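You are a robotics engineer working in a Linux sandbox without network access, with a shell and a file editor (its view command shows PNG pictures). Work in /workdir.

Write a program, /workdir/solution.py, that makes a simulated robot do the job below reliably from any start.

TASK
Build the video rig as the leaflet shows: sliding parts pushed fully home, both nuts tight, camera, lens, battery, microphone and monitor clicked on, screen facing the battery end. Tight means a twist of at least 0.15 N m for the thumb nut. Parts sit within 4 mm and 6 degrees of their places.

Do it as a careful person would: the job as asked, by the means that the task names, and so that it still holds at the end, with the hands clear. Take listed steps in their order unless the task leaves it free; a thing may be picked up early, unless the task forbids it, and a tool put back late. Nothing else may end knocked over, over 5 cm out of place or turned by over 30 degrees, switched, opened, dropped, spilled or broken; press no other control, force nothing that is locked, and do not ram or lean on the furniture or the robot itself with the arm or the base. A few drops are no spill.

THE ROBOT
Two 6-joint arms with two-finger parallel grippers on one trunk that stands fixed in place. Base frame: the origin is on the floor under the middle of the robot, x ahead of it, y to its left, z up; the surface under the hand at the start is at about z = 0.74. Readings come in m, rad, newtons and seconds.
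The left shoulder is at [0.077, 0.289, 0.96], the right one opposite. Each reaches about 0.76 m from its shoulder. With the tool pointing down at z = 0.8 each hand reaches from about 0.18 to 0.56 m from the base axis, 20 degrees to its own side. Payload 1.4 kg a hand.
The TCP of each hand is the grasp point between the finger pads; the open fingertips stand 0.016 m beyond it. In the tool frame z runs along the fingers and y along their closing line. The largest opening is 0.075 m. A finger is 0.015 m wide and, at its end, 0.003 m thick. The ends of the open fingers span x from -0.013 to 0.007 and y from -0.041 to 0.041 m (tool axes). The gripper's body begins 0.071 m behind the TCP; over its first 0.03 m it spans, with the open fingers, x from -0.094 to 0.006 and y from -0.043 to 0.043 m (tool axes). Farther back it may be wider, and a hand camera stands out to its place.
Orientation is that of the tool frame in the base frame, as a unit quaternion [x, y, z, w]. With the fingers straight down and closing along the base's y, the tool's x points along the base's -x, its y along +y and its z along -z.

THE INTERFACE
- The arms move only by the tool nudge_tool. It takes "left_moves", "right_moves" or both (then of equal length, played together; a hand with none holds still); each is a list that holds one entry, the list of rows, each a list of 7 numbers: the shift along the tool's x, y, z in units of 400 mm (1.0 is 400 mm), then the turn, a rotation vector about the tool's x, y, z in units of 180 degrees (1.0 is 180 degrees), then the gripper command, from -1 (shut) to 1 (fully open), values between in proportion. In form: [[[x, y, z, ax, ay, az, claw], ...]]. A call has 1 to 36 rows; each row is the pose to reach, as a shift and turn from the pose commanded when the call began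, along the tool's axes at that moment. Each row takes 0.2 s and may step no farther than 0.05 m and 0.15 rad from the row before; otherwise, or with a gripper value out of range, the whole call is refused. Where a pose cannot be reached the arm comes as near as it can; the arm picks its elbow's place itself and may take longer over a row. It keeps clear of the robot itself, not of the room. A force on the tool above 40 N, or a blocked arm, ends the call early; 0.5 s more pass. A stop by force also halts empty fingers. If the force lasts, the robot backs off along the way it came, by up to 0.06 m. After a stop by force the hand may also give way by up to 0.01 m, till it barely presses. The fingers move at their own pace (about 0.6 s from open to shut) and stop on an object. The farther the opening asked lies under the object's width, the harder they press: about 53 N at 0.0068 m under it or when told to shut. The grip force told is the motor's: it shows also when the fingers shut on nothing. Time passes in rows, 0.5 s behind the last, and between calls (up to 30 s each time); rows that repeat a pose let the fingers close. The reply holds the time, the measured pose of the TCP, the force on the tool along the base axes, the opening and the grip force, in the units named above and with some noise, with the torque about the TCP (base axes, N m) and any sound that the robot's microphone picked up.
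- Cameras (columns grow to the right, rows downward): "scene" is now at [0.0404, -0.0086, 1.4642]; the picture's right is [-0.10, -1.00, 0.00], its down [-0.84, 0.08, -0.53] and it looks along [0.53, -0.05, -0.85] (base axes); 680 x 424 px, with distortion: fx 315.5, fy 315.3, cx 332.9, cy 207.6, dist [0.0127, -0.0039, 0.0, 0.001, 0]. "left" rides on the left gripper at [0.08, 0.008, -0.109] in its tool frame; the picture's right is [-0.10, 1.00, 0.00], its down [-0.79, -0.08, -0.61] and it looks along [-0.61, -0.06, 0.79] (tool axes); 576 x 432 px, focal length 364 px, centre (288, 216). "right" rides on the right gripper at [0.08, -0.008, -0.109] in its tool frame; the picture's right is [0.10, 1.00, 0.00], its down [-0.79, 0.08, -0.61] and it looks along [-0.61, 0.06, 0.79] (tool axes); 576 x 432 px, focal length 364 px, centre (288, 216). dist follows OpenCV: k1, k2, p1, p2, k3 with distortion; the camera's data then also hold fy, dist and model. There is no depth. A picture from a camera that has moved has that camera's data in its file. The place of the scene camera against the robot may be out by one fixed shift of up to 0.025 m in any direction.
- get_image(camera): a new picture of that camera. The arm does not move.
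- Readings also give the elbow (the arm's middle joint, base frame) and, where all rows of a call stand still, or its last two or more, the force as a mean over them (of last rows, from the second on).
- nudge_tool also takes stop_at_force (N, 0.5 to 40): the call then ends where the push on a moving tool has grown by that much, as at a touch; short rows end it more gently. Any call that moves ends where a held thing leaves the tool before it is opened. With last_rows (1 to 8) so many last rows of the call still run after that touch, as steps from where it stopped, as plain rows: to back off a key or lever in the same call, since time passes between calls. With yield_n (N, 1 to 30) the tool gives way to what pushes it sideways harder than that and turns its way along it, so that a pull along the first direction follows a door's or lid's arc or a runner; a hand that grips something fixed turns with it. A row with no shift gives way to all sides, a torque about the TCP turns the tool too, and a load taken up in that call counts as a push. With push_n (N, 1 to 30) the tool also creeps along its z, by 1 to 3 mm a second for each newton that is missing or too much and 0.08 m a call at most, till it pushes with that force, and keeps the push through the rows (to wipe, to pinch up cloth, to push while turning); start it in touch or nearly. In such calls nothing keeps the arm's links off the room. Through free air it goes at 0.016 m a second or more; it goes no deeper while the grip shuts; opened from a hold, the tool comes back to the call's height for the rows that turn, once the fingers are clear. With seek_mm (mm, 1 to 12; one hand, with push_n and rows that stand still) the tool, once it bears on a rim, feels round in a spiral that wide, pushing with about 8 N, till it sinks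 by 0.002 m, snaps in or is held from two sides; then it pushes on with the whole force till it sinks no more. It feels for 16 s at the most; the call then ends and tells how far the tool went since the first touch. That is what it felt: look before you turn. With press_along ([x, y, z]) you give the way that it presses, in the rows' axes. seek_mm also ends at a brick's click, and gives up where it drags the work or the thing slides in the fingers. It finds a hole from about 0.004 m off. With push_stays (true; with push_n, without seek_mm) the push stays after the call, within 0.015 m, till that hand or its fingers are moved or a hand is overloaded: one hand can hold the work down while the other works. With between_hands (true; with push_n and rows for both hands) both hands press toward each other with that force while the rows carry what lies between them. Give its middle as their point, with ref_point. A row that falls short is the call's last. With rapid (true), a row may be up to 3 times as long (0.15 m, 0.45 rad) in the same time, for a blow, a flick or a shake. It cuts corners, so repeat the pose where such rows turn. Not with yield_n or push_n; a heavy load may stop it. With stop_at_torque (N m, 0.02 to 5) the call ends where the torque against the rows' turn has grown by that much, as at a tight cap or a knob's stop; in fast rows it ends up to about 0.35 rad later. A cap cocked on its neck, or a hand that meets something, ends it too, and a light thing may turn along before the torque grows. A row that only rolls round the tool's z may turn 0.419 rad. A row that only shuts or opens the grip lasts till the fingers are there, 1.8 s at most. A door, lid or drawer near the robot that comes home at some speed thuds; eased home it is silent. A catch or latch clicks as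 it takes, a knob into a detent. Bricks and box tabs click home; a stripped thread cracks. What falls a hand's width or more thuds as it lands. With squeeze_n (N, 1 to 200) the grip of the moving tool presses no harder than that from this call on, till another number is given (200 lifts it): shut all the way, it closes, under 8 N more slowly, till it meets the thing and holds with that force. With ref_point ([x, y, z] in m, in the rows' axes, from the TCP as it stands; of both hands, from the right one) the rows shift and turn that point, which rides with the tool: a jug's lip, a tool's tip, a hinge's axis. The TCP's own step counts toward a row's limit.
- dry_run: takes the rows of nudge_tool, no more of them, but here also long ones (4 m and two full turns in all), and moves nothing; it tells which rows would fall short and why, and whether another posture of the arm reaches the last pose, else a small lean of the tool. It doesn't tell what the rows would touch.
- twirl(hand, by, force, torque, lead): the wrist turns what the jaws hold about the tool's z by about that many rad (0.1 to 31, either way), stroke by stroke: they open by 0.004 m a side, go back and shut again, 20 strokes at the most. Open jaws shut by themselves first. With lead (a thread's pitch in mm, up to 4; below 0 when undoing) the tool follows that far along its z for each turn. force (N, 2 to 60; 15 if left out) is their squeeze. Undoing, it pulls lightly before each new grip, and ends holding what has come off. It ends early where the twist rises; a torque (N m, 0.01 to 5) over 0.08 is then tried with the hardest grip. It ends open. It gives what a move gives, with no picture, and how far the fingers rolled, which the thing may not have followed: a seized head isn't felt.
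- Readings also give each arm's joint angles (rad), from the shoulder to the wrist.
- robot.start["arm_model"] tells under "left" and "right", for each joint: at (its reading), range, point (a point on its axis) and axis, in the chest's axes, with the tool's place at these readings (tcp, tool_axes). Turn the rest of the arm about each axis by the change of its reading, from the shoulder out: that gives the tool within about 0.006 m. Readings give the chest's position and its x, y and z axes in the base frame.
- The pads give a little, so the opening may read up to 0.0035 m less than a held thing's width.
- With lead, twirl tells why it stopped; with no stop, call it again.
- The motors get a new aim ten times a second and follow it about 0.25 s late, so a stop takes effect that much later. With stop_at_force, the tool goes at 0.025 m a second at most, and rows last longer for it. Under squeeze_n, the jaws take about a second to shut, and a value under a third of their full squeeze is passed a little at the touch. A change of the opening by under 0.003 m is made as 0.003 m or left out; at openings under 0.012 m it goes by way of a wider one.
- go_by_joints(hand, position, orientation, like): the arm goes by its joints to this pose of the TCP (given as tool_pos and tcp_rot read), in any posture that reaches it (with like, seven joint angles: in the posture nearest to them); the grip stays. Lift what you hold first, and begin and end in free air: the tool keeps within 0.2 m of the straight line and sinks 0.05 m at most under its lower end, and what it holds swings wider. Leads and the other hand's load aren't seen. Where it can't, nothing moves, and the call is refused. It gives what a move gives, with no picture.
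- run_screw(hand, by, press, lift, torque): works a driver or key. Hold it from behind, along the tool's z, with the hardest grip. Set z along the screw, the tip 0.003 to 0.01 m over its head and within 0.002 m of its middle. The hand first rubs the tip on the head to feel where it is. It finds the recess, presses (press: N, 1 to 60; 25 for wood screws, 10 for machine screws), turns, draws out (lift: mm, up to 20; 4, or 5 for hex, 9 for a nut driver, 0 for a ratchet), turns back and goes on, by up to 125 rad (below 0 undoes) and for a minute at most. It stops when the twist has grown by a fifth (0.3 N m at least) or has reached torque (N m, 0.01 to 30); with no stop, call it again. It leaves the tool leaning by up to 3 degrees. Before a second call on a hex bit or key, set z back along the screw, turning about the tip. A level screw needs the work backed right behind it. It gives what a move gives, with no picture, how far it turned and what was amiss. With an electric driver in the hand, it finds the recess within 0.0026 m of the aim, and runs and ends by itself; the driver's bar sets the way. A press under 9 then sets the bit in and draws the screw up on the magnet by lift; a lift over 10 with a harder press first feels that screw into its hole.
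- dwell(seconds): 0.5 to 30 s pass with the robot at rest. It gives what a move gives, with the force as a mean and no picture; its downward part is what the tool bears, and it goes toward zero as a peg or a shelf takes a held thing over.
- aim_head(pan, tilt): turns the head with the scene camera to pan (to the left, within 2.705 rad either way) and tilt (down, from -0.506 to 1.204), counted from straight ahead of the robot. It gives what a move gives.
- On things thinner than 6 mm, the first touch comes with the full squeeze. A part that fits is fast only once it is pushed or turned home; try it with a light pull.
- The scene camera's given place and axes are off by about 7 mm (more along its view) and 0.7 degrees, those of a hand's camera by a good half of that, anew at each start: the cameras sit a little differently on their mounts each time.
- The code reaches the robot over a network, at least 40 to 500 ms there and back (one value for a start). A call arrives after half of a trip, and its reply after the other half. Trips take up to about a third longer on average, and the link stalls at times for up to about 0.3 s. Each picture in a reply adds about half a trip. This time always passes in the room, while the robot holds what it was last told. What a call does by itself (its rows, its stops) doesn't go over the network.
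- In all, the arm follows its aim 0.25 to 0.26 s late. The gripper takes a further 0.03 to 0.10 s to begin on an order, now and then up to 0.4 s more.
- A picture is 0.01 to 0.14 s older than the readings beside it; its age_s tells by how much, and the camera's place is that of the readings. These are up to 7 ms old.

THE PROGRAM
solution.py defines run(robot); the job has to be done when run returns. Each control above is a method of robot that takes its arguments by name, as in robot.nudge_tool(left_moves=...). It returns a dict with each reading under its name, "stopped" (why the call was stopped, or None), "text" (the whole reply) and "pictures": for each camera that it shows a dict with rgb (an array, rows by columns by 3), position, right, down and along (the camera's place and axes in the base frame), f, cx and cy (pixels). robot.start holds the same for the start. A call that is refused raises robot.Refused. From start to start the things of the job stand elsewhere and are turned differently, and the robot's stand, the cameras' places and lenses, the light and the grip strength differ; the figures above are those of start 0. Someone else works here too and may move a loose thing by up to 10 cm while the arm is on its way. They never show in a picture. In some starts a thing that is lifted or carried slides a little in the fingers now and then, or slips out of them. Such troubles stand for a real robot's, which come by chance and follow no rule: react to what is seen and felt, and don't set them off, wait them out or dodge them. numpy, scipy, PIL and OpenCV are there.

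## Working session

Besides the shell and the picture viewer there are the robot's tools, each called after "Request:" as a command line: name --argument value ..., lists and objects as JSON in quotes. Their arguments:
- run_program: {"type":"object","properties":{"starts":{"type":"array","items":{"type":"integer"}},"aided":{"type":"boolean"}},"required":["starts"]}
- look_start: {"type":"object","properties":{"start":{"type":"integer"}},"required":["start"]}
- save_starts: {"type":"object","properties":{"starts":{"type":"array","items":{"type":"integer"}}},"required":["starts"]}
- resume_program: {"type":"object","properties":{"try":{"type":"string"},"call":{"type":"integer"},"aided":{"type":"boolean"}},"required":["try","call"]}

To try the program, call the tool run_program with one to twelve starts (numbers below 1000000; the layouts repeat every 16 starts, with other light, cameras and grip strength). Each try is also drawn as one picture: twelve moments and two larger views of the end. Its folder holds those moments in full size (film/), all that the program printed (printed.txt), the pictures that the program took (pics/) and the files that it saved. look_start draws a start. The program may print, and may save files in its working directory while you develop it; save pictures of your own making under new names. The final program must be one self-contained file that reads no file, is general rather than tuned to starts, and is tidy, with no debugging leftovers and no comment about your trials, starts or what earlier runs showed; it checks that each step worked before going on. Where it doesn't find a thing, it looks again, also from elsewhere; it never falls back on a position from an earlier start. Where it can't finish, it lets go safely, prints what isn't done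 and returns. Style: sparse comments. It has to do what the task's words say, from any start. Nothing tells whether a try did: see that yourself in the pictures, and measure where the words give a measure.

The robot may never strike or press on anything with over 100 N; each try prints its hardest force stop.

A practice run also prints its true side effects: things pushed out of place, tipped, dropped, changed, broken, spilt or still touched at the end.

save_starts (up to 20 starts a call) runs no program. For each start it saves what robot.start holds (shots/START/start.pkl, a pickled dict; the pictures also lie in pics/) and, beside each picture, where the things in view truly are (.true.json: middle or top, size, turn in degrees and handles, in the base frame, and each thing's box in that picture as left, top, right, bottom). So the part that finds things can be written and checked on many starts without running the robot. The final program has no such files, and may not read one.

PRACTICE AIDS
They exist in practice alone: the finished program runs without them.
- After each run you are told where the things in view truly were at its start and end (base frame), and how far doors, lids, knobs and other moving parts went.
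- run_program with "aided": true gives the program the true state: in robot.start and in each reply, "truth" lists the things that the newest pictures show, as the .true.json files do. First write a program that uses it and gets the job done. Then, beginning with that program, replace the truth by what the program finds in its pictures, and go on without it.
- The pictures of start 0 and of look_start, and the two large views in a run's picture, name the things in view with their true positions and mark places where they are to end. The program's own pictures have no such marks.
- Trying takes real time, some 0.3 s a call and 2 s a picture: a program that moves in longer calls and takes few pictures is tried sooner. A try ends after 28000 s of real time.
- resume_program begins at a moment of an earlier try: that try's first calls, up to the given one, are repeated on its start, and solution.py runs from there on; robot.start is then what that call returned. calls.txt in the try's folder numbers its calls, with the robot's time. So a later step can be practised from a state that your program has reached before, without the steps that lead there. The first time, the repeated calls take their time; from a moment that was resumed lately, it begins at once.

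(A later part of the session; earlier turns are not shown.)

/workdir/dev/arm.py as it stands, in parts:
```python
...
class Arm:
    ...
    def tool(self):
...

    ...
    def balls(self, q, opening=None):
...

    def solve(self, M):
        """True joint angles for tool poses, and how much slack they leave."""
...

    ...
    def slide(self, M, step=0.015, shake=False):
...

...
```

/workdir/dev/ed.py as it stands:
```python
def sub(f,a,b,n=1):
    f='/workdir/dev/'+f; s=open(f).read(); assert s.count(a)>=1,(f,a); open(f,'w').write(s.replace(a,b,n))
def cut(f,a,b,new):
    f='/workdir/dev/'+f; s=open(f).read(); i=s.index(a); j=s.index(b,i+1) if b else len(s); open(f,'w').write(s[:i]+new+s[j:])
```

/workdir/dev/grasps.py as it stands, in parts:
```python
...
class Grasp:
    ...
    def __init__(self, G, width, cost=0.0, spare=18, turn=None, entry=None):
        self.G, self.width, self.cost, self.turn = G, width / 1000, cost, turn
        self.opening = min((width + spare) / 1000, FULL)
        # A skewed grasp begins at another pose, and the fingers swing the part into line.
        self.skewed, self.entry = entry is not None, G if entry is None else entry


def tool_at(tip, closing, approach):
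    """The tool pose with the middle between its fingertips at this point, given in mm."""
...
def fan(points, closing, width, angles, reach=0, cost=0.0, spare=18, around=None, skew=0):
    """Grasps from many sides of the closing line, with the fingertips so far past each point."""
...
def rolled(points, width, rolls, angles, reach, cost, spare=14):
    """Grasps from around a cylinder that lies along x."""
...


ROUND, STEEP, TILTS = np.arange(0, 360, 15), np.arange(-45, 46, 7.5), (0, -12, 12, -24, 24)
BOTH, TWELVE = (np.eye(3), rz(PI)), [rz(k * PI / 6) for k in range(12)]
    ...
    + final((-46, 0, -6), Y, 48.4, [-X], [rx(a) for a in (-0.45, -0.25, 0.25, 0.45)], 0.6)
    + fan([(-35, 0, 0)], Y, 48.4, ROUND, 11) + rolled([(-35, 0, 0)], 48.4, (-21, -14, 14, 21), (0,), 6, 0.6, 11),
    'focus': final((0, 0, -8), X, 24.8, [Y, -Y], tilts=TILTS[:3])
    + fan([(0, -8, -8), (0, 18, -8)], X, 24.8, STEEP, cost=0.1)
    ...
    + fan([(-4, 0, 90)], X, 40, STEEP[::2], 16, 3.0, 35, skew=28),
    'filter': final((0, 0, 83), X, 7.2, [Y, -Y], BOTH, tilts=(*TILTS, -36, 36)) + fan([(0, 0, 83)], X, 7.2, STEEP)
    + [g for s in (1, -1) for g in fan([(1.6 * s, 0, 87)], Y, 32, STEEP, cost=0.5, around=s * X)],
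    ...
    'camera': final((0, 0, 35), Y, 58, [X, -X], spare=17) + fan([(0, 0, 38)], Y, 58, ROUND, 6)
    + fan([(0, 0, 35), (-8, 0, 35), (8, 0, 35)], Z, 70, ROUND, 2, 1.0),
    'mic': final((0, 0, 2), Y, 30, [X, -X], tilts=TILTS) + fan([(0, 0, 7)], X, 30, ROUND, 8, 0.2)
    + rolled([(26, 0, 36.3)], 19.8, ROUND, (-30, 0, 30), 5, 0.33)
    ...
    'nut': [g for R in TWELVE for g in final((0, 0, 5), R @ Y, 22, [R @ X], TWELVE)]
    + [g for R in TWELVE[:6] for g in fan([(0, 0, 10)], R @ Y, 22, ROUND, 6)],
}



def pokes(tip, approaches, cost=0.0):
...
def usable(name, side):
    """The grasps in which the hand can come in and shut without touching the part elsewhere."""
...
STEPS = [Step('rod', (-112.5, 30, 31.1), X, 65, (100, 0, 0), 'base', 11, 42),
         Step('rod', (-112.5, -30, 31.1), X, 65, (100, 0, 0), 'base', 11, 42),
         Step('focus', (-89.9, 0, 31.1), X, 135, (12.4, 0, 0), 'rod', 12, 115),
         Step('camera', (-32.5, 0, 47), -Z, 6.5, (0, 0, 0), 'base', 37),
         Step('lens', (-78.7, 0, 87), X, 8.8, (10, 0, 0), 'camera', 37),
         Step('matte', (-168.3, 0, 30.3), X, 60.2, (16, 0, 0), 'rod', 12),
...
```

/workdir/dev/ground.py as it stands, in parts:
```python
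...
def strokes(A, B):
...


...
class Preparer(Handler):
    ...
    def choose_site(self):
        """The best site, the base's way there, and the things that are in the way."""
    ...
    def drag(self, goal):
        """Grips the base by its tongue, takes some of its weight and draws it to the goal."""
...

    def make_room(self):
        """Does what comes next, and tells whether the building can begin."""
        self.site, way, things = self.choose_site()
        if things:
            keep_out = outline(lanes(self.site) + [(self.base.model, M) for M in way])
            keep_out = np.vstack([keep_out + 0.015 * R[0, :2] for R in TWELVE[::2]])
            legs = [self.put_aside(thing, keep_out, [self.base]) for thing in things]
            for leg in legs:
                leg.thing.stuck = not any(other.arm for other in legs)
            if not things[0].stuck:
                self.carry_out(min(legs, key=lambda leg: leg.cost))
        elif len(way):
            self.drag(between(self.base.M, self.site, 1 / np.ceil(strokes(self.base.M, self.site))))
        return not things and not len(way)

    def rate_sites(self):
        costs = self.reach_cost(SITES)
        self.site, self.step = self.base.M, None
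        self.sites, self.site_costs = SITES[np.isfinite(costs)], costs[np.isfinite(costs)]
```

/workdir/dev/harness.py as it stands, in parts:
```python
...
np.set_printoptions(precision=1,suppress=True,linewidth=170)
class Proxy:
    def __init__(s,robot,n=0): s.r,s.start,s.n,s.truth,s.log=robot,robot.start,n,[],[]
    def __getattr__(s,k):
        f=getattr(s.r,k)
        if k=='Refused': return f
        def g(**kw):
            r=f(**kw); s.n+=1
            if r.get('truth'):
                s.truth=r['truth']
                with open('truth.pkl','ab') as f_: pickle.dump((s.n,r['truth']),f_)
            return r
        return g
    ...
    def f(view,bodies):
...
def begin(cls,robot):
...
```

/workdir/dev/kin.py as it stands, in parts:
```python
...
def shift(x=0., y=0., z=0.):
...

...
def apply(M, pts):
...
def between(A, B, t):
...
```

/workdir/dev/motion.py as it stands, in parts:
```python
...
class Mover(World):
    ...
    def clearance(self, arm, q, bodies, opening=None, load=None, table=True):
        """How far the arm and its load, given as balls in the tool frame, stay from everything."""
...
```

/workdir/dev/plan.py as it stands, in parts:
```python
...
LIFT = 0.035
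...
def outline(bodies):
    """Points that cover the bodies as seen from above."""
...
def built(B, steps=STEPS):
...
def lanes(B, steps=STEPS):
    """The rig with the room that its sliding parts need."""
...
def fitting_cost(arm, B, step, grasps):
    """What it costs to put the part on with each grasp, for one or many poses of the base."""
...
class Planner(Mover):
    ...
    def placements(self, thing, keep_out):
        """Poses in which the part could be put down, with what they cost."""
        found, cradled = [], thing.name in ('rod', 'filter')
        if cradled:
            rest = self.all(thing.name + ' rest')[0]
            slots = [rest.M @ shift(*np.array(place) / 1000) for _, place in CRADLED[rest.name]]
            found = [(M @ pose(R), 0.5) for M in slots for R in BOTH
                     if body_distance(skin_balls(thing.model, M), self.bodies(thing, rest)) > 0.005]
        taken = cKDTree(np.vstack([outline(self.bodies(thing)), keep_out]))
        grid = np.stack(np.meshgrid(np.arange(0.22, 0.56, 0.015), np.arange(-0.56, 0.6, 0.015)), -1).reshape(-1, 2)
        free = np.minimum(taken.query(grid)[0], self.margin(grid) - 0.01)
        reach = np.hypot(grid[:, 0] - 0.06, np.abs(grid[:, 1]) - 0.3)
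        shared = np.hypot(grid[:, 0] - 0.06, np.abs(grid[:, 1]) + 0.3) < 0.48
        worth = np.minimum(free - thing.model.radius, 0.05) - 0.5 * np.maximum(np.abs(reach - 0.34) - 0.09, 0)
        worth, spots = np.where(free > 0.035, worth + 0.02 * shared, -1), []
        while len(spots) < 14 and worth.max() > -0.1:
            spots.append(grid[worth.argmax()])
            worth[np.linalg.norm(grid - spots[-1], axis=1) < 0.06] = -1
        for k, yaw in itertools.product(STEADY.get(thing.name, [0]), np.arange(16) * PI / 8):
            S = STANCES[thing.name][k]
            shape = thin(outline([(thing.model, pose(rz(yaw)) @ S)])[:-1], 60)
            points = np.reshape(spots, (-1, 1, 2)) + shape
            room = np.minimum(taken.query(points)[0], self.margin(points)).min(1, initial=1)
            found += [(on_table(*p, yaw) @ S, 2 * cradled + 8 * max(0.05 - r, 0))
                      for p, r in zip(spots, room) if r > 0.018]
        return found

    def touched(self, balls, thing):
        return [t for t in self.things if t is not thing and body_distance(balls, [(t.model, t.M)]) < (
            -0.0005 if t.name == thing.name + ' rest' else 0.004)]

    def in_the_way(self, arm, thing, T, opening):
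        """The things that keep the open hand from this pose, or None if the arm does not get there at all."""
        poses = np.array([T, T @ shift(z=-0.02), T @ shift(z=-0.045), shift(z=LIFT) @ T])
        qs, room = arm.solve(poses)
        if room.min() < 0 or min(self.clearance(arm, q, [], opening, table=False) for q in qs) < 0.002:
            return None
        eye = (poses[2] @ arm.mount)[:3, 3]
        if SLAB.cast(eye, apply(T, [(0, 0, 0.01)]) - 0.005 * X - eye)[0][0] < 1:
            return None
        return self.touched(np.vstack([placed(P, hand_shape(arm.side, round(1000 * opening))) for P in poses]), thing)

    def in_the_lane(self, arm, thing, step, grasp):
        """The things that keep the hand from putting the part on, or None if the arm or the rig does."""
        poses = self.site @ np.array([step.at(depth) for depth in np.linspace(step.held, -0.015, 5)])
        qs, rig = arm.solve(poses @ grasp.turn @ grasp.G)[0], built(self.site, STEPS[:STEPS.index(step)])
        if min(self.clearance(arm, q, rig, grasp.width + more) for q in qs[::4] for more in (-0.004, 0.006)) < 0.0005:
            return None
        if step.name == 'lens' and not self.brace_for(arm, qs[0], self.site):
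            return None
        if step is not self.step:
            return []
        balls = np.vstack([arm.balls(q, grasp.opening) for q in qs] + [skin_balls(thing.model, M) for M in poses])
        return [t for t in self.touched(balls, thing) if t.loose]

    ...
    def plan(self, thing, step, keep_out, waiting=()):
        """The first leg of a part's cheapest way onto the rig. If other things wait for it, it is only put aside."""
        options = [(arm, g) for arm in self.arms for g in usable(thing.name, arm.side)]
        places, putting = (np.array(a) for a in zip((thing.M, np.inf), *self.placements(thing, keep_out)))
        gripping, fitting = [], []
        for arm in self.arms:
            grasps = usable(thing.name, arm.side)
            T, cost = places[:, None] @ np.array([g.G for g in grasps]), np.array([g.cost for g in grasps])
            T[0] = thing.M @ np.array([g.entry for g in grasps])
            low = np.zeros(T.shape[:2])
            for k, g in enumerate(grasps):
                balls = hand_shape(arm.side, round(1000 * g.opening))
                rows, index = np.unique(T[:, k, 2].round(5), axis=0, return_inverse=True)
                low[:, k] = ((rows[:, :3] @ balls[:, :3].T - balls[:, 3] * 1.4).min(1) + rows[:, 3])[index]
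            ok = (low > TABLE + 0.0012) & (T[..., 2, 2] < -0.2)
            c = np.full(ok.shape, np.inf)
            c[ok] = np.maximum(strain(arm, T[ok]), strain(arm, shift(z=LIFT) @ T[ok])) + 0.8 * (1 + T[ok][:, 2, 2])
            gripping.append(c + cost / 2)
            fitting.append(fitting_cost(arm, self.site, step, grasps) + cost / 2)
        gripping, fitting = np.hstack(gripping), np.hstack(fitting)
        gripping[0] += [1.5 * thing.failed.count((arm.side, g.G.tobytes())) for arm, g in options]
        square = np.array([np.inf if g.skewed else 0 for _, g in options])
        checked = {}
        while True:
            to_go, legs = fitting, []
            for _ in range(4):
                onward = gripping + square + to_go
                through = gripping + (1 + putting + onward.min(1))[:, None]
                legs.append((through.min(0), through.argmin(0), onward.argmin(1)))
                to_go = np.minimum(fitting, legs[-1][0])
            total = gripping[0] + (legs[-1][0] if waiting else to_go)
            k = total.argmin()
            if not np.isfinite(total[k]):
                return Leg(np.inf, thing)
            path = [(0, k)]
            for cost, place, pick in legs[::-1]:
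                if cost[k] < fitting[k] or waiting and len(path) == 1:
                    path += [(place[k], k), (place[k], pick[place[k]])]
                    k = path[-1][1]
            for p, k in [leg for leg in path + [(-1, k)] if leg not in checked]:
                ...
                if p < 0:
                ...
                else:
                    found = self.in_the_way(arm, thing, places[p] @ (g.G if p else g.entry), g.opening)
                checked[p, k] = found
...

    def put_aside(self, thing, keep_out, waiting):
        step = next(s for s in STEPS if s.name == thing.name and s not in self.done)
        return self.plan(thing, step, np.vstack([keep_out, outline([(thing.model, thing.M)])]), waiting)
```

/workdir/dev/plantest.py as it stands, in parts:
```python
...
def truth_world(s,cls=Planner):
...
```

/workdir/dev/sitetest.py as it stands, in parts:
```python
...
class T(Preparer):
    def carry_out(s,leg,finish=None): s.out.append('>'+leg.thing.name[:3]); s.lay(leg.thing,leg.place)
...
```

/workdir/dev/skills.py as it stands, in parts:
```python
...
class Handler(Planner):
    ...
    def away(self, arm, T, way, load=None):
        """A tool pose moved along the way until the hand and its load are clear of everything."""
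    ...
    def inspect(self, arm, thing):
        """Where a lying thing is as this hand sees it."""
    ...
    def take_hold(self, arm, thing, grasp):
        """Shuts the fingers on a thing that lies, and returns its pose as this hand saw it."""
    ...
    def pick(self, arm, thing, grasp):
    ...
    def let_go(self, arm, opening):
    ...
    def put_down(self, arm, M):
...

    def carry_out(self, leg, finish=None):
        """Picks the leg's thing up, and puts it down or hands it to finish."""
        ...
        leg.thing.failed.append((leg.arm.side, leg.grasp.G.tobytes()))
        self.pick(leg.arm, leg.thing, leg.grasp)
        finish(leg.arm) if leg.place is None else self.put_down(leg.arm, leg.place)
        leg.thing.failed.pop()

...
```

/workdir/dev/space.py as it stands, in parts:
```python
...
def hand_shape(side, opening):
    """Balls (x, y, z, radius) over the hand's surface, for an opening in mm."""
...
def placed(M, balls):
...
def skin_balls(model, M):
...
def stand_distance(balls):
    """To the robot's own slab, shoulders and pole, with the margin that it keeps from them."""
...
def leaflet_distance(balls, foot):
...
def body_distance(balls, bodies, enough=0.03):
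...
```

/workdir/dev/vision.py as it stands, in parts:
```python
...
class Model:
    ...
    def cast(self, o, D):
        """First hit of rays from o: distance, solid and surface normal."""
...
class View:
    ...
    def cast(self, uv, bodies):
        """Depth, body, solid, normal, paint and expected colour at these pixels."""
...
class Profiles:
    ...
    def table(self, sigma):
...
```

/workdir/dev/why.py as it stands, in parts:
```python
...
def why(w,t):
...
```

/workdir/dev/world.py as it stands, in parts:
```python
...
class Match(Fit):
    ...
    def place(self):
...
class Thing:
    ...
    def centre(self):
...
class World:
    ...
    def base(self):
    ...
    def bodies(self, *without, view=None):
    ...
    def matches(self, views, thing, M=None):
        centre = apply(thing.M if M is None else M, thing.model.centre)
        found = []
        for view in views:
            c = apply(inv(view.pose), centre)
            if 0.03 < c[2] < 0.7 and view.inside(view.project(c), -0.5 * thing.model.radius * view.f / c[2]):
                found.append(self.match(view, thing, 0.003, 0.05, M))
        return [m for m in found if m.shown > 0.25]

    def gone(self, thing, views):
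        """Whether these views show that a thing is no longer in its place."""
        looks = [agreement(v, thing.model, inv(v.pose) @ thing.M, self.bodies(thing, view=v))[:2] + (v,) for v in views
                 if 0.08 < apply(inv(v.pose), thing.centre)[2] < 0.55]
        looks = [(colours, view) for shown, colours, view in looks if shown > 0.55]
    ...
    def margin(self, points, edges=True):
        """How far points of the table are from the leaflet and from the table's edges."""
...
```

View /workdir/tmp/m.png

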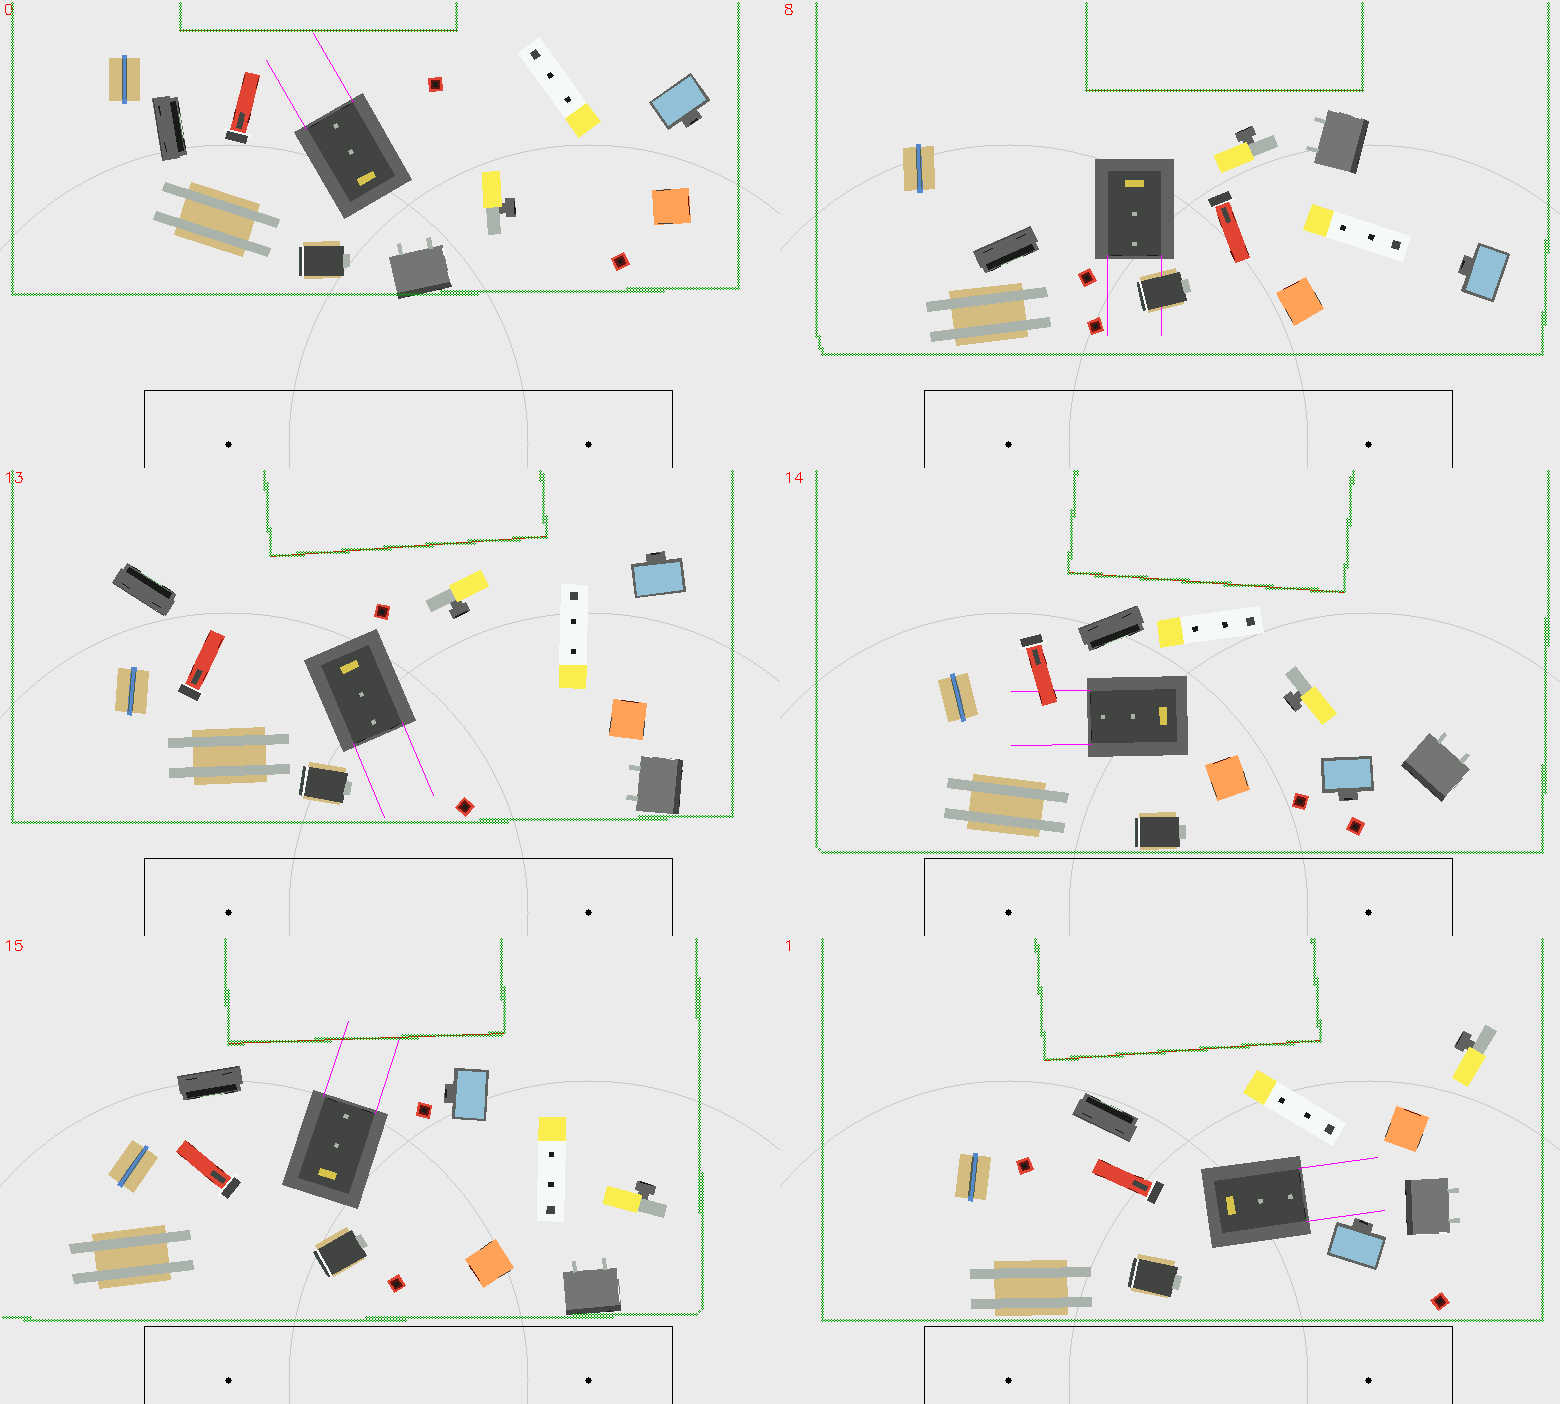

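```bash
cd /workdir/dev; export OMP_NUM_THREADS=1 OPENBLAS_NUM_THREADS=1; python - <<'E'
from ed import *
sub('ground.py',"1 / np.ceil(strokes(self.base.M, self.site))","1 / (int(strokes(self.base.M, self.site)) + 1)")
E
cat > t1.py <<'E'
import sys; sys.argv=['x','8']
from sitetest import *
step=STEPS[-1]; t=w.all('monitor')[0]
for arm in w.arms:
    gs=[g for g in usable('monitor',arm.side) if g.turn is not None]
    c=fitting_cost(arm,w.site,step,gs); print(c)
    for g,x in zip(gs,c):
        if np.isfinite(x):
            q=arm.solve(w.site@step.place@g.turn@g.G)[0]; b=arm.balls(q,g.width); print(leaflet_distance(b,w.leaflet),stand_distance(b),body_distance(b,built(w.site,STEPS[:-1])))
E
python t1.py
```

```text
8 [[452, 90, 0], [460, 100, 30]] [inf]->[4.4] 5s >len D 
    rod:l0.0 rod:l0.0 foc:r0.0 cam:rll0.0 len:r0.0 mat:l0.0 bat:rll0.1 fil:l0.2 pla:rr0.4 nut:l0.0 nut:l0.0 mic:rl0.0 mon:FAIL
[inf 0.1 inf 0.  inf inf inf inf inf inf]
0.18856084681640672 0.10790271765256679 0.03
0.2028657829698269 0.12126276500560326 0.03
[inf inf inf inf inf inf inf inf inf inf]
```

```bash
cd /workdir/dev; export OMP_NUM_THREADS=1 OPENBLAS_NUM_THREADS=1; cat > t2.py <<'E'
import sys; sys.argv=['x']
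from sitetest import *
def detail(w,t,gs,labels):
    own=[(t.model,np.eye(4))]
    for arm in w.arms:
        for g,l in zip(gs,labels):
            T_=t.M@g.entry; b=placed(T_,hand_shape(arm.side,round(1000*g.opening)))
            poses=np.array([T_,T_@shift(z=-.02),T_@shift(z=-.045),shift(z=LIFT)@T_]); qs,room=arm.solve(poses)
            if room.min()<0: continue
            cl=[w.clearance(arm,q,[],g.opening,table=False) for q in qs]
            if min(cl)<-0.012: continue
            eye=(poses[2]@arm.mount)[:3,3]; vis=SLAB.cast(eye,apply(T_,[(0,0,0.01)])-0.005*X-eye)[0][0]>=1
            print(arm.side[0],l,'room',round(room.min(),2),'low',round(((b[:,2]-1.4*b[:,3]).min()-TABLE)*1000),'cl',np.array(cl)*1000,'vis',vis,[x.name for x in w.touched(b,t)],round(body_distance(b,[(t.model,t.M)])*1000,1),'cam',T_[:2,0])
w=truth_world(14,T); t=w.all('lens')[0]
gs=[];L=[]
for roll in (-40,-30,-21,-14,0,14,21,30,40):
    for a in (-20,0,20):
        for g in rolled([(-35,0,0)],48.4,(roll,),(a,),6,0.6,11): gs.append(g); L.append((roll,a))
detail(w,t,gs,L)
w=truth_world(15,T); t=w.all('camera')[0]; print('camera',t.M)
gs=[];L=[]
for x in (-25,25):
    for a in (60,75,90,105,120,-60,-75,-90,-105,-120):
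        for g in fan([(x,0,82)],X,5.7,(a,),6): gs.append(g); L.append((x,a))
detail(w,t,gs,L)
E
python t2.py
```

```text
l (-40, -20) room 0.55 low 4 cl [ 0.1 12.  27.   0. ] vis True ['lens rest'] 5.3 cam [-0.2  0.9]
l (-40, 0) room 0.22 low 5 cl [ 0.3 13.1 29.2  0.2] vis True ['lens rest'] 5.4 cam [-0.  1.]
l (-30, -20) room 0.74 low 8 cl [-2.4  6.9 18.5 -2.4] vis True ['lens rest'] 5.3 cam [-0.2  0.9]
l (-30, 0) room 0.4 low 9 cl [-2.2  7.8 20.3 -2.2] vis True ['lens rest'] 5.4 cam [-0.  1.]
l (-30, 20) room 0.04 low 8 cl [-2.2  7.4 19.3 -2.2] vis True ['battery', 'lens rest'] 5.3 cam [0.2 0.9]
l (-21, -20) room 0.83 low 13 cl [-3.8  2.8 11.1 -3.8] vis True [] 5.3 cam [-0.1  0.9]
l (-21, 0) room 0.54 low 13 cl [-3.6  3.6 12.5 -3.6] vis True [] 5.4 cam [-0.  1.]
l (-21, 20) room 0.17 low 13 cl [-7.1 -0.3  8.3 -7.2] vis True ['battery'] 5.3 cam [0.1 0.9]
l (-14, -20) room 0.75 low 16 cl [-7.3 -2.9  5.4 -4.6] vis True [] 5.3 cam [-0.1  0.9]
l (-14, 0) room 0.64 low 16 cl [-5.3  0.5  6.8 -4.1] vis True [] 5.4 cam [-0.  1.]
l (-14, 20) room 0.26 low 16 cl [-11.6  -7.   -1.1 -11.6] vis True [] 5.3 cam [0.1 0.9]
r (-40, 20) room 0.51 low 4 cl [ 0.2 12.4 27.7  0.2] vis True ['lens rest'] 5.3 cam [-0.2 -0.9]
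r (-30, 0) room 0.18 low 9 cl [-2.   8.  20.5 -2.1] vis True ['lens rest'] 5.4 cam [ 0. -1.]
r (-30, 20) room 0.61 low 8 cl [-2.2  7.3 19.2 -2.2] vis True ['lens rest'] 5.3 cam [-0.2 -0.9]
r (-21, 0) room 0.34 low 13 cl [-3.4  3.7 12.7 -3.4] vis True [] 5.4 cam [ 0. -1.]
r (-21, 20) room 0.68 low 13 cl [-3.6  3.3 11.8 -3.6] vis True [] 5.3 cam [-0.1 -0.9]
r (-14, 0) room 0.45 low 16 cl [-6.6 -0.1  6.9 -4. ] vis True [] 5.4 cam [ 0. -1.]
r (-14, 20) room 0.72 low 16 cl [-6.2 -1.5  6.4 -4.1] vis True [] 5.3 cam [-0.1 -0.9]
camera [[-0.1 -0.   1.   0.2]
 [ 1.  -0.   0.1 -0.3]
 [ 0.   1.   0.   0.8]
 [ 0.   0.   0.   1. ]]
r (-25, -60) room 0.38 low 23 cl [30. 30. 30. 30.] vis True [] 5.0 cam [-0.9 -0.1]
r (-25, -75) room 0.64 low 23 cl [30. 30. 30. 30.] vis True [] 3.6 cam [-1.  -0.1]
r (-25, -90) room 0.59 low 23 cl [22.7 30.  30.  30. ] vis True [] 2.8 cam [-1.  -0.1]
r (-25, -105) room 0.33 low 23 cl [-6.8 12.6 -4.7 25.1] vis True [] -3.4 cam [-1.  -0.1]
r (25, -60) room 0.38 low 23 cl [30. 30. 30. 30.] vis True [] 5.0 cam [-0.9 -0.1]
r (25, -75) room 0.64 low 23 cl [30. 30. 30. 30.] vis True [] 3.6 cam [-1.  -0.1]
r (25, -90) room 0.57 low 23 cl [21.9 30.  26.4 26.3] vis True [] 2.8 cam [-1.  -0.1]
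```

```bash
cd /workdir/dev; export OMP_NUM_THREADS=1 OPENBLAS_NUM_THREADS=1; python - <<'E'
from ed import *
sub('grasps.py',"""        self.skewed, self.entry = entry is not None, G if entry is None else entry
""","""        self.skewed, self.entry = entry is not None, G if entry is None else entry
        # The dearest grasps are too weak to lift the part, and only tow it over the table.
        self.tows = cost > 5
""")
sub('grasps.py',"tilts=(*TILTS, -36, 36))","tilts=range(-60, 61, 12))")
sub('grasps.py',"(-21, -14, 14, 21), (0,), 6, 0.6, 11),","""(-21, -14, 14, 21), (0,), 6, 0.6, 11)
    + rolled([(11, 0, 0)], 21.5, STEEP[::2], (0,), 9, 3),""")
sub('grasps.py',"Z, 70, ROUND, 2, 1.0),","""Z, 70, ROUND, 2, 1.0)
    + fan([(-25, 0, 83), (25, 0, 83)], X, 5.7, ROUND, 7, 6),""")
sub('grasps.py',"""fan([(0, 0, 10)], R @ Y, 22, ROUND, 6)],
}


""","""fan([(0, 0, 10)], R @ Y, 22, ROUND, 6)]
    + [g for R in TWELVE[:6] for g in fan([(0, 0, 12)], R @ Y, 22, (-68, -53, 53, 68), 5, 0.5)],
}

""")
sub('plan.py',"""            spots.append(grid[worth.argmax()])
""","""            spots.append(grid[np.argmax(worth + 0.1 * shared * (len(spots) > 10))])
""")
cut('plan.py',"    def in_the_way(","    def in_the_lane",'''    def in_the_way(self, arm, thing, T, opening, rig=()):
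        """The things that keep the open hand from this pose, or None if the arm or the rig to come does."""
        poses = np.array([T, T @ shift(z=-0.02), T @ shift(z=-0.045), shift(z=LIFT) @ T])
        qs, room = arm.solve(poses)
        if room.min() < 0 or min(self.clearance(arm, q, [], opening, table=False) for q in qs) < 0.002:
            return None
        eye, balls = (poses[2] @ arm.mount)[:3, 3], np.vstack([arm.balls(q, opening) for q in qs])
        if SLAB.cast(eye, apply(T, [(0, 0, 0.01)]) - 0.005 * X - eye)[0][0] < 1 or body_distance(balls, rig) < 0.015:
            return None
        return self.touched(balls, thing)

''')
sub('plan.py',"""    def touched(self""",'''    def towings(self, thing):
        """Poses to which the part could be drawn over the table."""
        ways = [[shift(*t * R[0]) @ thing.M for t in (0.02, 0.04, 0.06)] for R in TWELVE]
        return [(way[-1], 0.5) for way in ways if thing.portable and self.margin(way[-1][:2, 3]) > thing.model.radius
                and all(body_distance(skin_balls(thing.model, M), self.bodies(thing)) > 0.01 for M in way)]

    def touched(self''')
sub('plan.py',"""        places, putting = (np.array(a) for a in zip((thing.M, np.inf), *self.placements(thing, keep_out)))
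""","""        tows = np.array([g.tows for _, g in options])
        nearby = [(thing.M, np.inf)] + (self.towings(thing) if tows.any() else [])
        places, putting = (np.array(a) for a in zip(*nearby, *self.placements(thing, keep_out)))
""")
sub('plan.py',"""        square = np.array([np.inf if g.skewed else 0 for _, g in options])
        checked = {}
""","""        square = np.array([np.inf if g.skewed or g.tows else 0 for _, g in options])
        putting = np.where((np.arange(len(places)) < len(nearby))[:, None] == tows, 1 + putting[:, None], np.inf)
        checked, rig = {}, built(self.site, STEPS[:STEPS.index(step)]) * (step is not self.step)
""")
sub('plan.py',"through = gripping + (1 + putting + onward.min(1))[:, None]","through = gripping + putting + onward.min(1)[:, None]")
sub('plan.py',"""found = self.in_the_way(arm, thing, places[p] @ (g.G if p else g.entry), g.opening)""","""found = self.in_the_way(arm, thing, places[p] @ (g.G if p else g.entry), g.opening,
                                            rig if p or not waiting else ())""")
sub('plan.py',"""    def put_aside(self, thing, keep_out, waiting):
        step = next(s for s in STEPS if s.name == thing.name and s not in self.done)
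        return self.plan(thing, step, np.vstack""","""    def step_for(self, thing):
        return next(s for s in STEPS if s.name == thing.name and s not in self.done)

    def put_aside(self, thing, keep_out, waiting):
        return self.plan(thing, self.step_for(thing), np.vstack""")
cut('ground.py',"    def make_room(","    def rate_sites",'''    def make_room(self):
        """Does what comes next, and tells whether the building can begin."""
        self.site, way, things = self.choose_site()
        keep_out = outline(lanes(self.site) + [(self.base.model, M) for M in way])
        keep_out = np.vstack([keep_out + 0.015 * R[0, :2] for R in TWELVE[::2]])
        legs = [self.put_aside(thing, keep_out, [self.base]) for thing in things or self.cut_off()]
        if any(leg.arm for leg in legs):
            self.carry_out(min(legs, key=lambda leg: leg.cost))
        elif things:
            for thing in things:
                thing.stuck = True
        elif len(way):
            self.drag(between(self.base.M, self.site, 1 / (int(strokes(self.base.M, self.site)) + 1)))
        else:
            return True

    def cut_off(self):
        """The far parts that the hands could not fetch once the rig stands before them."""
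        keep_out = outline(lanes(self.site))
        return [t for t in self.things if t.portable and t.centre[0] > self.site[0, 3]
                and not self.plan(t, self.step_for(t), keep_out).arm]

''')
E
cat > st.sh <<'E'
export OMP_NUM_THREADS=1 OPENBLAS_NUM_THREADS=1; cd /workdir/dev
(python sitetest.py $1 > ../tmp/s1.txt 2>&1) & (python sitetest.py $2 > ../tmp/s2.txt 2>&1); wait; cat ../tmp/s1.txt ../tmp/s2.txt
E
time bash st.sh "0 1 2 3 4 5 6 7" "8 9 10 11 12 13 14 15"
```

```text
0 [[541, 92, -150], [440, -100, -40]] [inf]->[15.9] 21s >mic >cam >nut D D D D D D 
    rod:l0.0 rod:l0.0 foc:ll0.0 cam:rr0.0 len:l0.0 mat:l0.4 bat:rr0.0 fil:l1.5 pla:rr0.0 nut:r0.0 nut:r0.0 mic:l0.2 mon:rrr0.2
1 [[358, -113, 98], [340, -80, -120]] [27.1]->[1.6] 22s >foc >mat D D D D D 
    rod:l0.0 rod:ll0.0 foc:l0.0 cam:rrr0.0 len:l0.6 mat:l0.0 bat:rrr0.2 fil:l0.2 pla:r0.0 nut:l0.0 nut:rr0.0 mic:rrr0.2 mon:rrr0.0
2 [[490, 93, -130], [420, -80, -90]] [inf]->[2.4] 13s >mon >cam D D D D 
    rod:l0.0 rod:l0.0 foc:l0.2 cam:rr0.0 len:l0.0 mat:ll0.0 bat:rrr0.1 fil:l0.2 pla:rr0.1 nut:r0.0 nut:r0.0 mic:rr0.2 mon:rr0.2
3 [[435, 81, 74], [400, 80, 50]] [23.9]->[5.5] 11s >cam D 
    rod:l0.0 rod:l0.0 foc:rr0.0 cam:lll0.0 len:rr0.0 mat:ll0.0 bat:rll0.0 fil:l0.2 pla:r0.4 nut:l0.0 nut:ll0.0 mic:rrl0.0 mon:rrl0.2
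4 [[379, 80, -85], [380, 0, -90]] [5.]->[2.4] 10s >bat D D 
    rod:l0.0 rod:l0.0 foc:ll0.0 cam:rrr0.0 len:l0.6 mat:l0.0 bat:ll0.1 fil:l0.4 pla:r0.2 nut:l0.0 nut:l0.0 mic:rl0.3 mon:rrrr0.2
5 [[452, -47, -98], [431, -96, -59]] [inf]->[1.9] 18s D >foc D >len 
    rod:l0.0 rod:l0.0 foc:r0.1 cam:rrr0.0 len:l0.0 mat:l0.0 bat:rr0.0 fil:l0.3 pla:r0.0 nut:r0.0 nut:lr0.0 mic:rr0.0 mon:rrr0.2
6 [[377, 140, 98], [360, 0, -90]] [inf]->[0.8] 27s >bat D D D D D D D 
    rod:l0.0 rod:l0.0 foc:l0.0 cam:lll0.0 len:l0.7 mat:l0.6 bat:r0.2 fil:l0.2 pla:r0.2 nut:l0.0 nut:ll0.0 mic:rll0.0 mon:rrr0.2
7 [[388, -17, 18], [420, -40, -40]] [inf]->[6.1] 11s D D 
    rod:l0.0 rod:l0.0 foc:l*l0.0 cam:rrr0.0 len:l0.0 mat:l0.0 bat:rr0.0 fil:l0.2 pla:r0.2 nut:l0.0 nut:rr0.0 mic:llr0.0 mon:rrr0.2
8 [[452, 90, 0], [460, 100, 30]] [inf]->[4.4] 8s >len D 
    rod:l0.0 rod:l0.0 foc:r0.0 cam:rll0.0 len:r0.0 mat:l0.0 bat:rll0.1 fil:l0.2 pla:rr0.4 nut:l0.0 nut:l0.0 mic:rl0.0 mon:rrll0.4
9 [[409, -37, -111], [380, -100, -80]] [6.]->[3.1] 12s >len D D 
    rod:l0.0 rod:l0.0 foc:l0.2 cam:rrr0.0 len:l0.0 mat:l*l0.0 bat:rr0.0 fil:l0.2 pla:r0.0 nut:l0.4 nut:r0.6 mic:ll0.0 mon:rrr0.0
10 [[377, -79, 19], [400, -80, -50]] [inf]->[7.3] 18s D D D 
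    rod:l0.0 rod:l0.0 foc:ll0.0 cam:rrr0.0 len:l0.0 mat:l0.0 bat:rrr0.0 fil:l0.1 pla:r0.0 nut:lr0.0 nut:lr0.0 mic:rr0.0 mon:rrr0.2
11 [[300, -111, 76], [340, -80, -120]] [27.4]->[1.8] 27s >foc >nut D D D D D D 
    rod:l0.0 rod:l0.0 foc:l0.0 cam:r0.0 len:l0.2 mat:l*l0.0 bat:rrr0.2 fil:l0.2 pla:r0.0 nut:l0.0 nut:r[monitor]rr0.0 mic:rrl0.0 mon:rr0.0
12 [[492, -105, -45], [420, -120, -40]] [inf]->[1.8] 7s >len D D 
    rod:l0.0 rod:l0.0 foc:l0.0 cam:rrr0.0 len:l0.0 mat:l0.0 bat:rrr0.0 fil:l0.4 pla:r0.0 nut:r0.0 nut:r0.0 mic:rrr0.0 mon:rrr0.2
13 [[430, 81, 23], [400, 60, 50]] [8.9]->[5.8] 12s >nut D D 
    rod:l0.0 rod:l0.0 foc:ll0.0 cam:rll0.0 len:rr0.0 mat:lr0.0 bat:rr0.4 fil:l0.2 pla:r0.2 nut:l0.0 nut:ll0.0 mic:rrr0.0 mon:rll0.2
14 [[387, 85, -89], [356, 15, -96]] [3.8]->[0.8] 11s >foc >bat D D 
    rod:l0.0 rod:l0.0 foc:l0.0 cam:rrr0.0 len:ll0.0 mat:l0.4 bat:ll0.0 fil:l0.2 pla:r0.8 nut:l0.0 nut:rl0.0 mic:rr0.4 mon:rrr0.2
15 [[445, 122, 162], [360, 0, -120]] [inf]->[0.6] 15s >len D D D D 
    rod:l0.0 rod:l0.0 foc:l0.2 cam:FAIL len:l0.0 mat:l0.5 bat:rrl0.0 fil:l0.2 pla:r0.2 nut:l0.0 nut:r0.1 mic:rl0.0 mon:rrr0.0
real	3m20.867s
user	6m13.809s
sys	0m3.270s
```

```bash
cd /workdir/dev; export OMP_NUM_THREADS=1 OPENBLAS_NUM_THREADS=1; sed -i '/^for s,n in/,$d' why.py; cat > t1.py <<'E'
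import sys; sys.argv=['x']
from why import *
w=truth_world(15,T); t=w.all('camera')[0]; print(sum(g.tows for g in usable('camera','right')),len(w.towings(t)),t.model.radius); why(w,t)
M=t.M
for P,_ in w.towings(t): w.lay(t,P); why(w,t)
w.lay(t,shift(0.09)@M); why(w,t)
E
python t1.py
```

```text
44 0 0.06923474561230077
camera [ 217. -305.  769.] 95 [0. 1. 0.] {'l None': 2, 'l reach': 42, 'r reach': 11, 'r None': 25, 'r []': 5, "r ['mic']": 2, "r ['plate']": 1} [0.0, 0.02]
camera [ 307. -305.  769.] 95 [0. 1. 0.] {'l []': 2, 'l reach': 42, 'r None': 3, 'r []': 30, 'r reach': 8, "r ['mic']": 3} [-0.13, -0.12]
```

```bash
cd /workdir/dev; export OMP_NUM_THREADS=1 OPENBLAS_NUM_THREADS=1; python - <<'E'
from ed import *
cut('plan.py',"        ways = [[shift","    def touched(self",'''        found = []
        for R in TWELVE * thing.portable:
            for distance in (0.02, 0.04, 0.06, 0.08):
                M = shift(*distance * R[0]) @ thing.M
                balls = skin_balls(thing.model, M)
                if body_distance(balls, self.bodies(thing)) < 0.01:
                    break
                found += [(M, 1 - 10 * distance)] * int(self.margin(balls[:, :2]).min() > 0.01)
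        return found

''')
sub('skills.py',"""    def carry_out(""",'''    def tow(self, arm, thing, grasp, M):
        way = (M - thing.M)[:3, 3]
        self.take_hold(arm, thing, grasp)
        try:
            arm.slide(shift(*way) @ arm.goal, 0.005, True)
        finally:
            self.lay(thing, arm.tool @ arm.seat)
            self.let_go(arm, grasp.opening)
        arm.slide(self.away(arm, arm.tool, -arm.tool[:3, 2]), 0.01)
        self.inspect(arm, thing)

    def carry_out(''')
sub('skills.py',"""        self.pick(leg.arm, leg.thing, leg.grasp)
        finish(leg.arm) if leg.place is None else self.put_down(leg.arm, leg.place)
""","""        if leg.grasp.tows:
            self.tow(leg.arm, leg.thing, leg.grasp, leg.place)
        else:
            self.pick(leg.arm, leg.thing, leg.grasp)
            finish(leg.arm) if leg.place is None else self.put_down(leg.arm, leg.place)
""")
E
bash st.sh 15 14
```

```text
15 [[445, 122, 162], [360, 0, -120]] [inf]->[0.6] 19s >len D D D D 
    rod:l0.0 rod:l0.0 foc:l0.2 cam:rrrr0.0 len:l0.0 mat:l0.5 bat:rrl0.0 fil:l0.2 pla:r0.2 nut:l0.0 nut:r0.1 mic:rl0.0 mon:rrr0.0
14 [[387, 85, -89], [356, 15, -96]] [3.8]->[0.8] 13s >foc >bat D D 
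    rod:l0.0 rod:l0.0 foc:l0.0 cam:rrr0.0 len:ll0.0 mat:l0.4 bat:ll0.0 fil:l0.2 pla:r0.8 nut:l0.0 nut:rl0.0 mic:rr0.4 mon:rrr0.2
```

```bash
cd /workdir/dev; export OMP_NUM_THREADS=1 OPENBLAS_NUM_THREADS=1; free -m; cat /sys/fs/cgroup/memory.max 2>/dev/null; df -h /workdir | tail -1; du -sh /workdir/runs; grep -h DONE ../runs/037_start11/log.txt | cut -c1-90; cat survtest.py | head -30; /usr/bin/time -v python survtest.py 3 2>&1 | grep -E "Maximum res|Elapsed"
```

```text
               total        used        free      shared  buff/cache   available
Mem:            3984         338        3557          13         320        3646
Swap:              0           0           0
/dev/vda        252G  4.6G   77G   6% /
3.1G	/workdir/runs
38 DONE survey real 233 cpu 61 mem 369 sim 76
249 DONE room real 890 cpu 80 mem 463 sim 471
293 DONE rod real 1047 cpu 82 mem 463 sim 566
336 DONE rod real 1192 cpu 84 mem 463 sim 658
386 DONE focus real 1431 cpu 89 mem 463 sim 769
425 DONE camera real 1610 cpu 91 mem 463 sim 850
474 DONE lens real 1807 cpu 96 mem 463 sim 955
532 DONE matte real 2021 cpu 101 mem 463 sim 1081
920 DONE battery real 3873 cpu 126 mem 463 sim 1997
971 DONE filter real 4077 cpu 135 mem 463 sim 2129
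1010 DONE matte real 4201 cpu 141 mem 463 sim 2226
1041 DONE plate real 4308 cpu 144 mem 463 sim 2292
1207 DONE nut real 5242 cpu 153 mem 463 sim 2811
1357 DONE nut real 6133 cpu 167 mem 463 sim 3234
1442 DONE mic real 6491 cpu 177 mem 463 sim 3413
1510 DONE monitor real 6788 cpu 186 mem 463 sim 3578
import sys; sys.path.insert(0,'/workdir/dev')
from job import *
from sdata import Fake,errors,NAMES,true_pose,pickle,glob,time,draw,sheet
import kin; kin.LOG.append(open('/dev/null','w')); cv2.setNumThreads(1)
ST=[32,33,34,35,36,37,38,7,40,41,42,43,44,45,14,47]
def shots(s):
    st,log,T=pickle.load(open(glob.glob(f'/workdir/runs/03[45]_start{s}/shots.pkl')[0],'rb'))
    U=[]
    for t in T:
        if t['name'] in NAMES and not any(u['name']==t['name'] and np.linalg.norm(np.subtract(u['centre'],t['centre']))<0.015 for u in U): U.append(t)
    return st,log,[true_pose(t) for t in U]
class S(Builder):
    def sweep(s,arm,poses):
        if not s.log: raise Trouble('no more')
        side,r=s.log.pop(0); s.n+=1; assert side==arm.side; return r
    def take_stock(s,v): s.views=v; return super().take_stock(v)
def run1(s):
    st,log,T=shots(s); w=S(Fake(st)); w.log=log; w.n=0
    try: w.survey()
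    except Trouble as e: print(e,end=' ')
    return w,T
if __name__=='__main__':
  for s in [ST[int(a)] for a in sys.argv[1:]]:
    t0=time.time(); w,T=run1(s)
    pickle.dump((w.table,w.leaflet,[a.errors for a in w.arms]),open(f'/workdir/tmp/map{s%16}.pkl','wb'))
    E=[e for e in errors(w,T).replace('s :','sR:').replace('d r:','dR:').split() if '/' not in e or int(e.split(':')[1].split('/')[0])>11 or int(e.split('/')[1])>8]
    print(s%16,w.n,round(time.time()-t0),*E,'| margin',round(1000*min(w.margin(t.centre[:2]) for t in w.things if t.carrier)) if w.table.any() else '',flush=True)
```

```bash
cd /workdir/dev; python - <<'E'
from ed import *
sub('harness.py',"            r=f(**kw); s.n+=1\n","            if time.time()-T0>CAP: raise RuntimeError('time cap')\n            r=f(**kw); s.n+=1\n")
sub('harness.py',"class Proxy:","T0=time.time(); CAP=7800\nclass Proxy:")
E
cat ../solution.py
```

```text
import sys; sys.path.insert(0,'/workdir/dev')
from harness import *
from job import *
def run(robot): go(Builder,robot)
```

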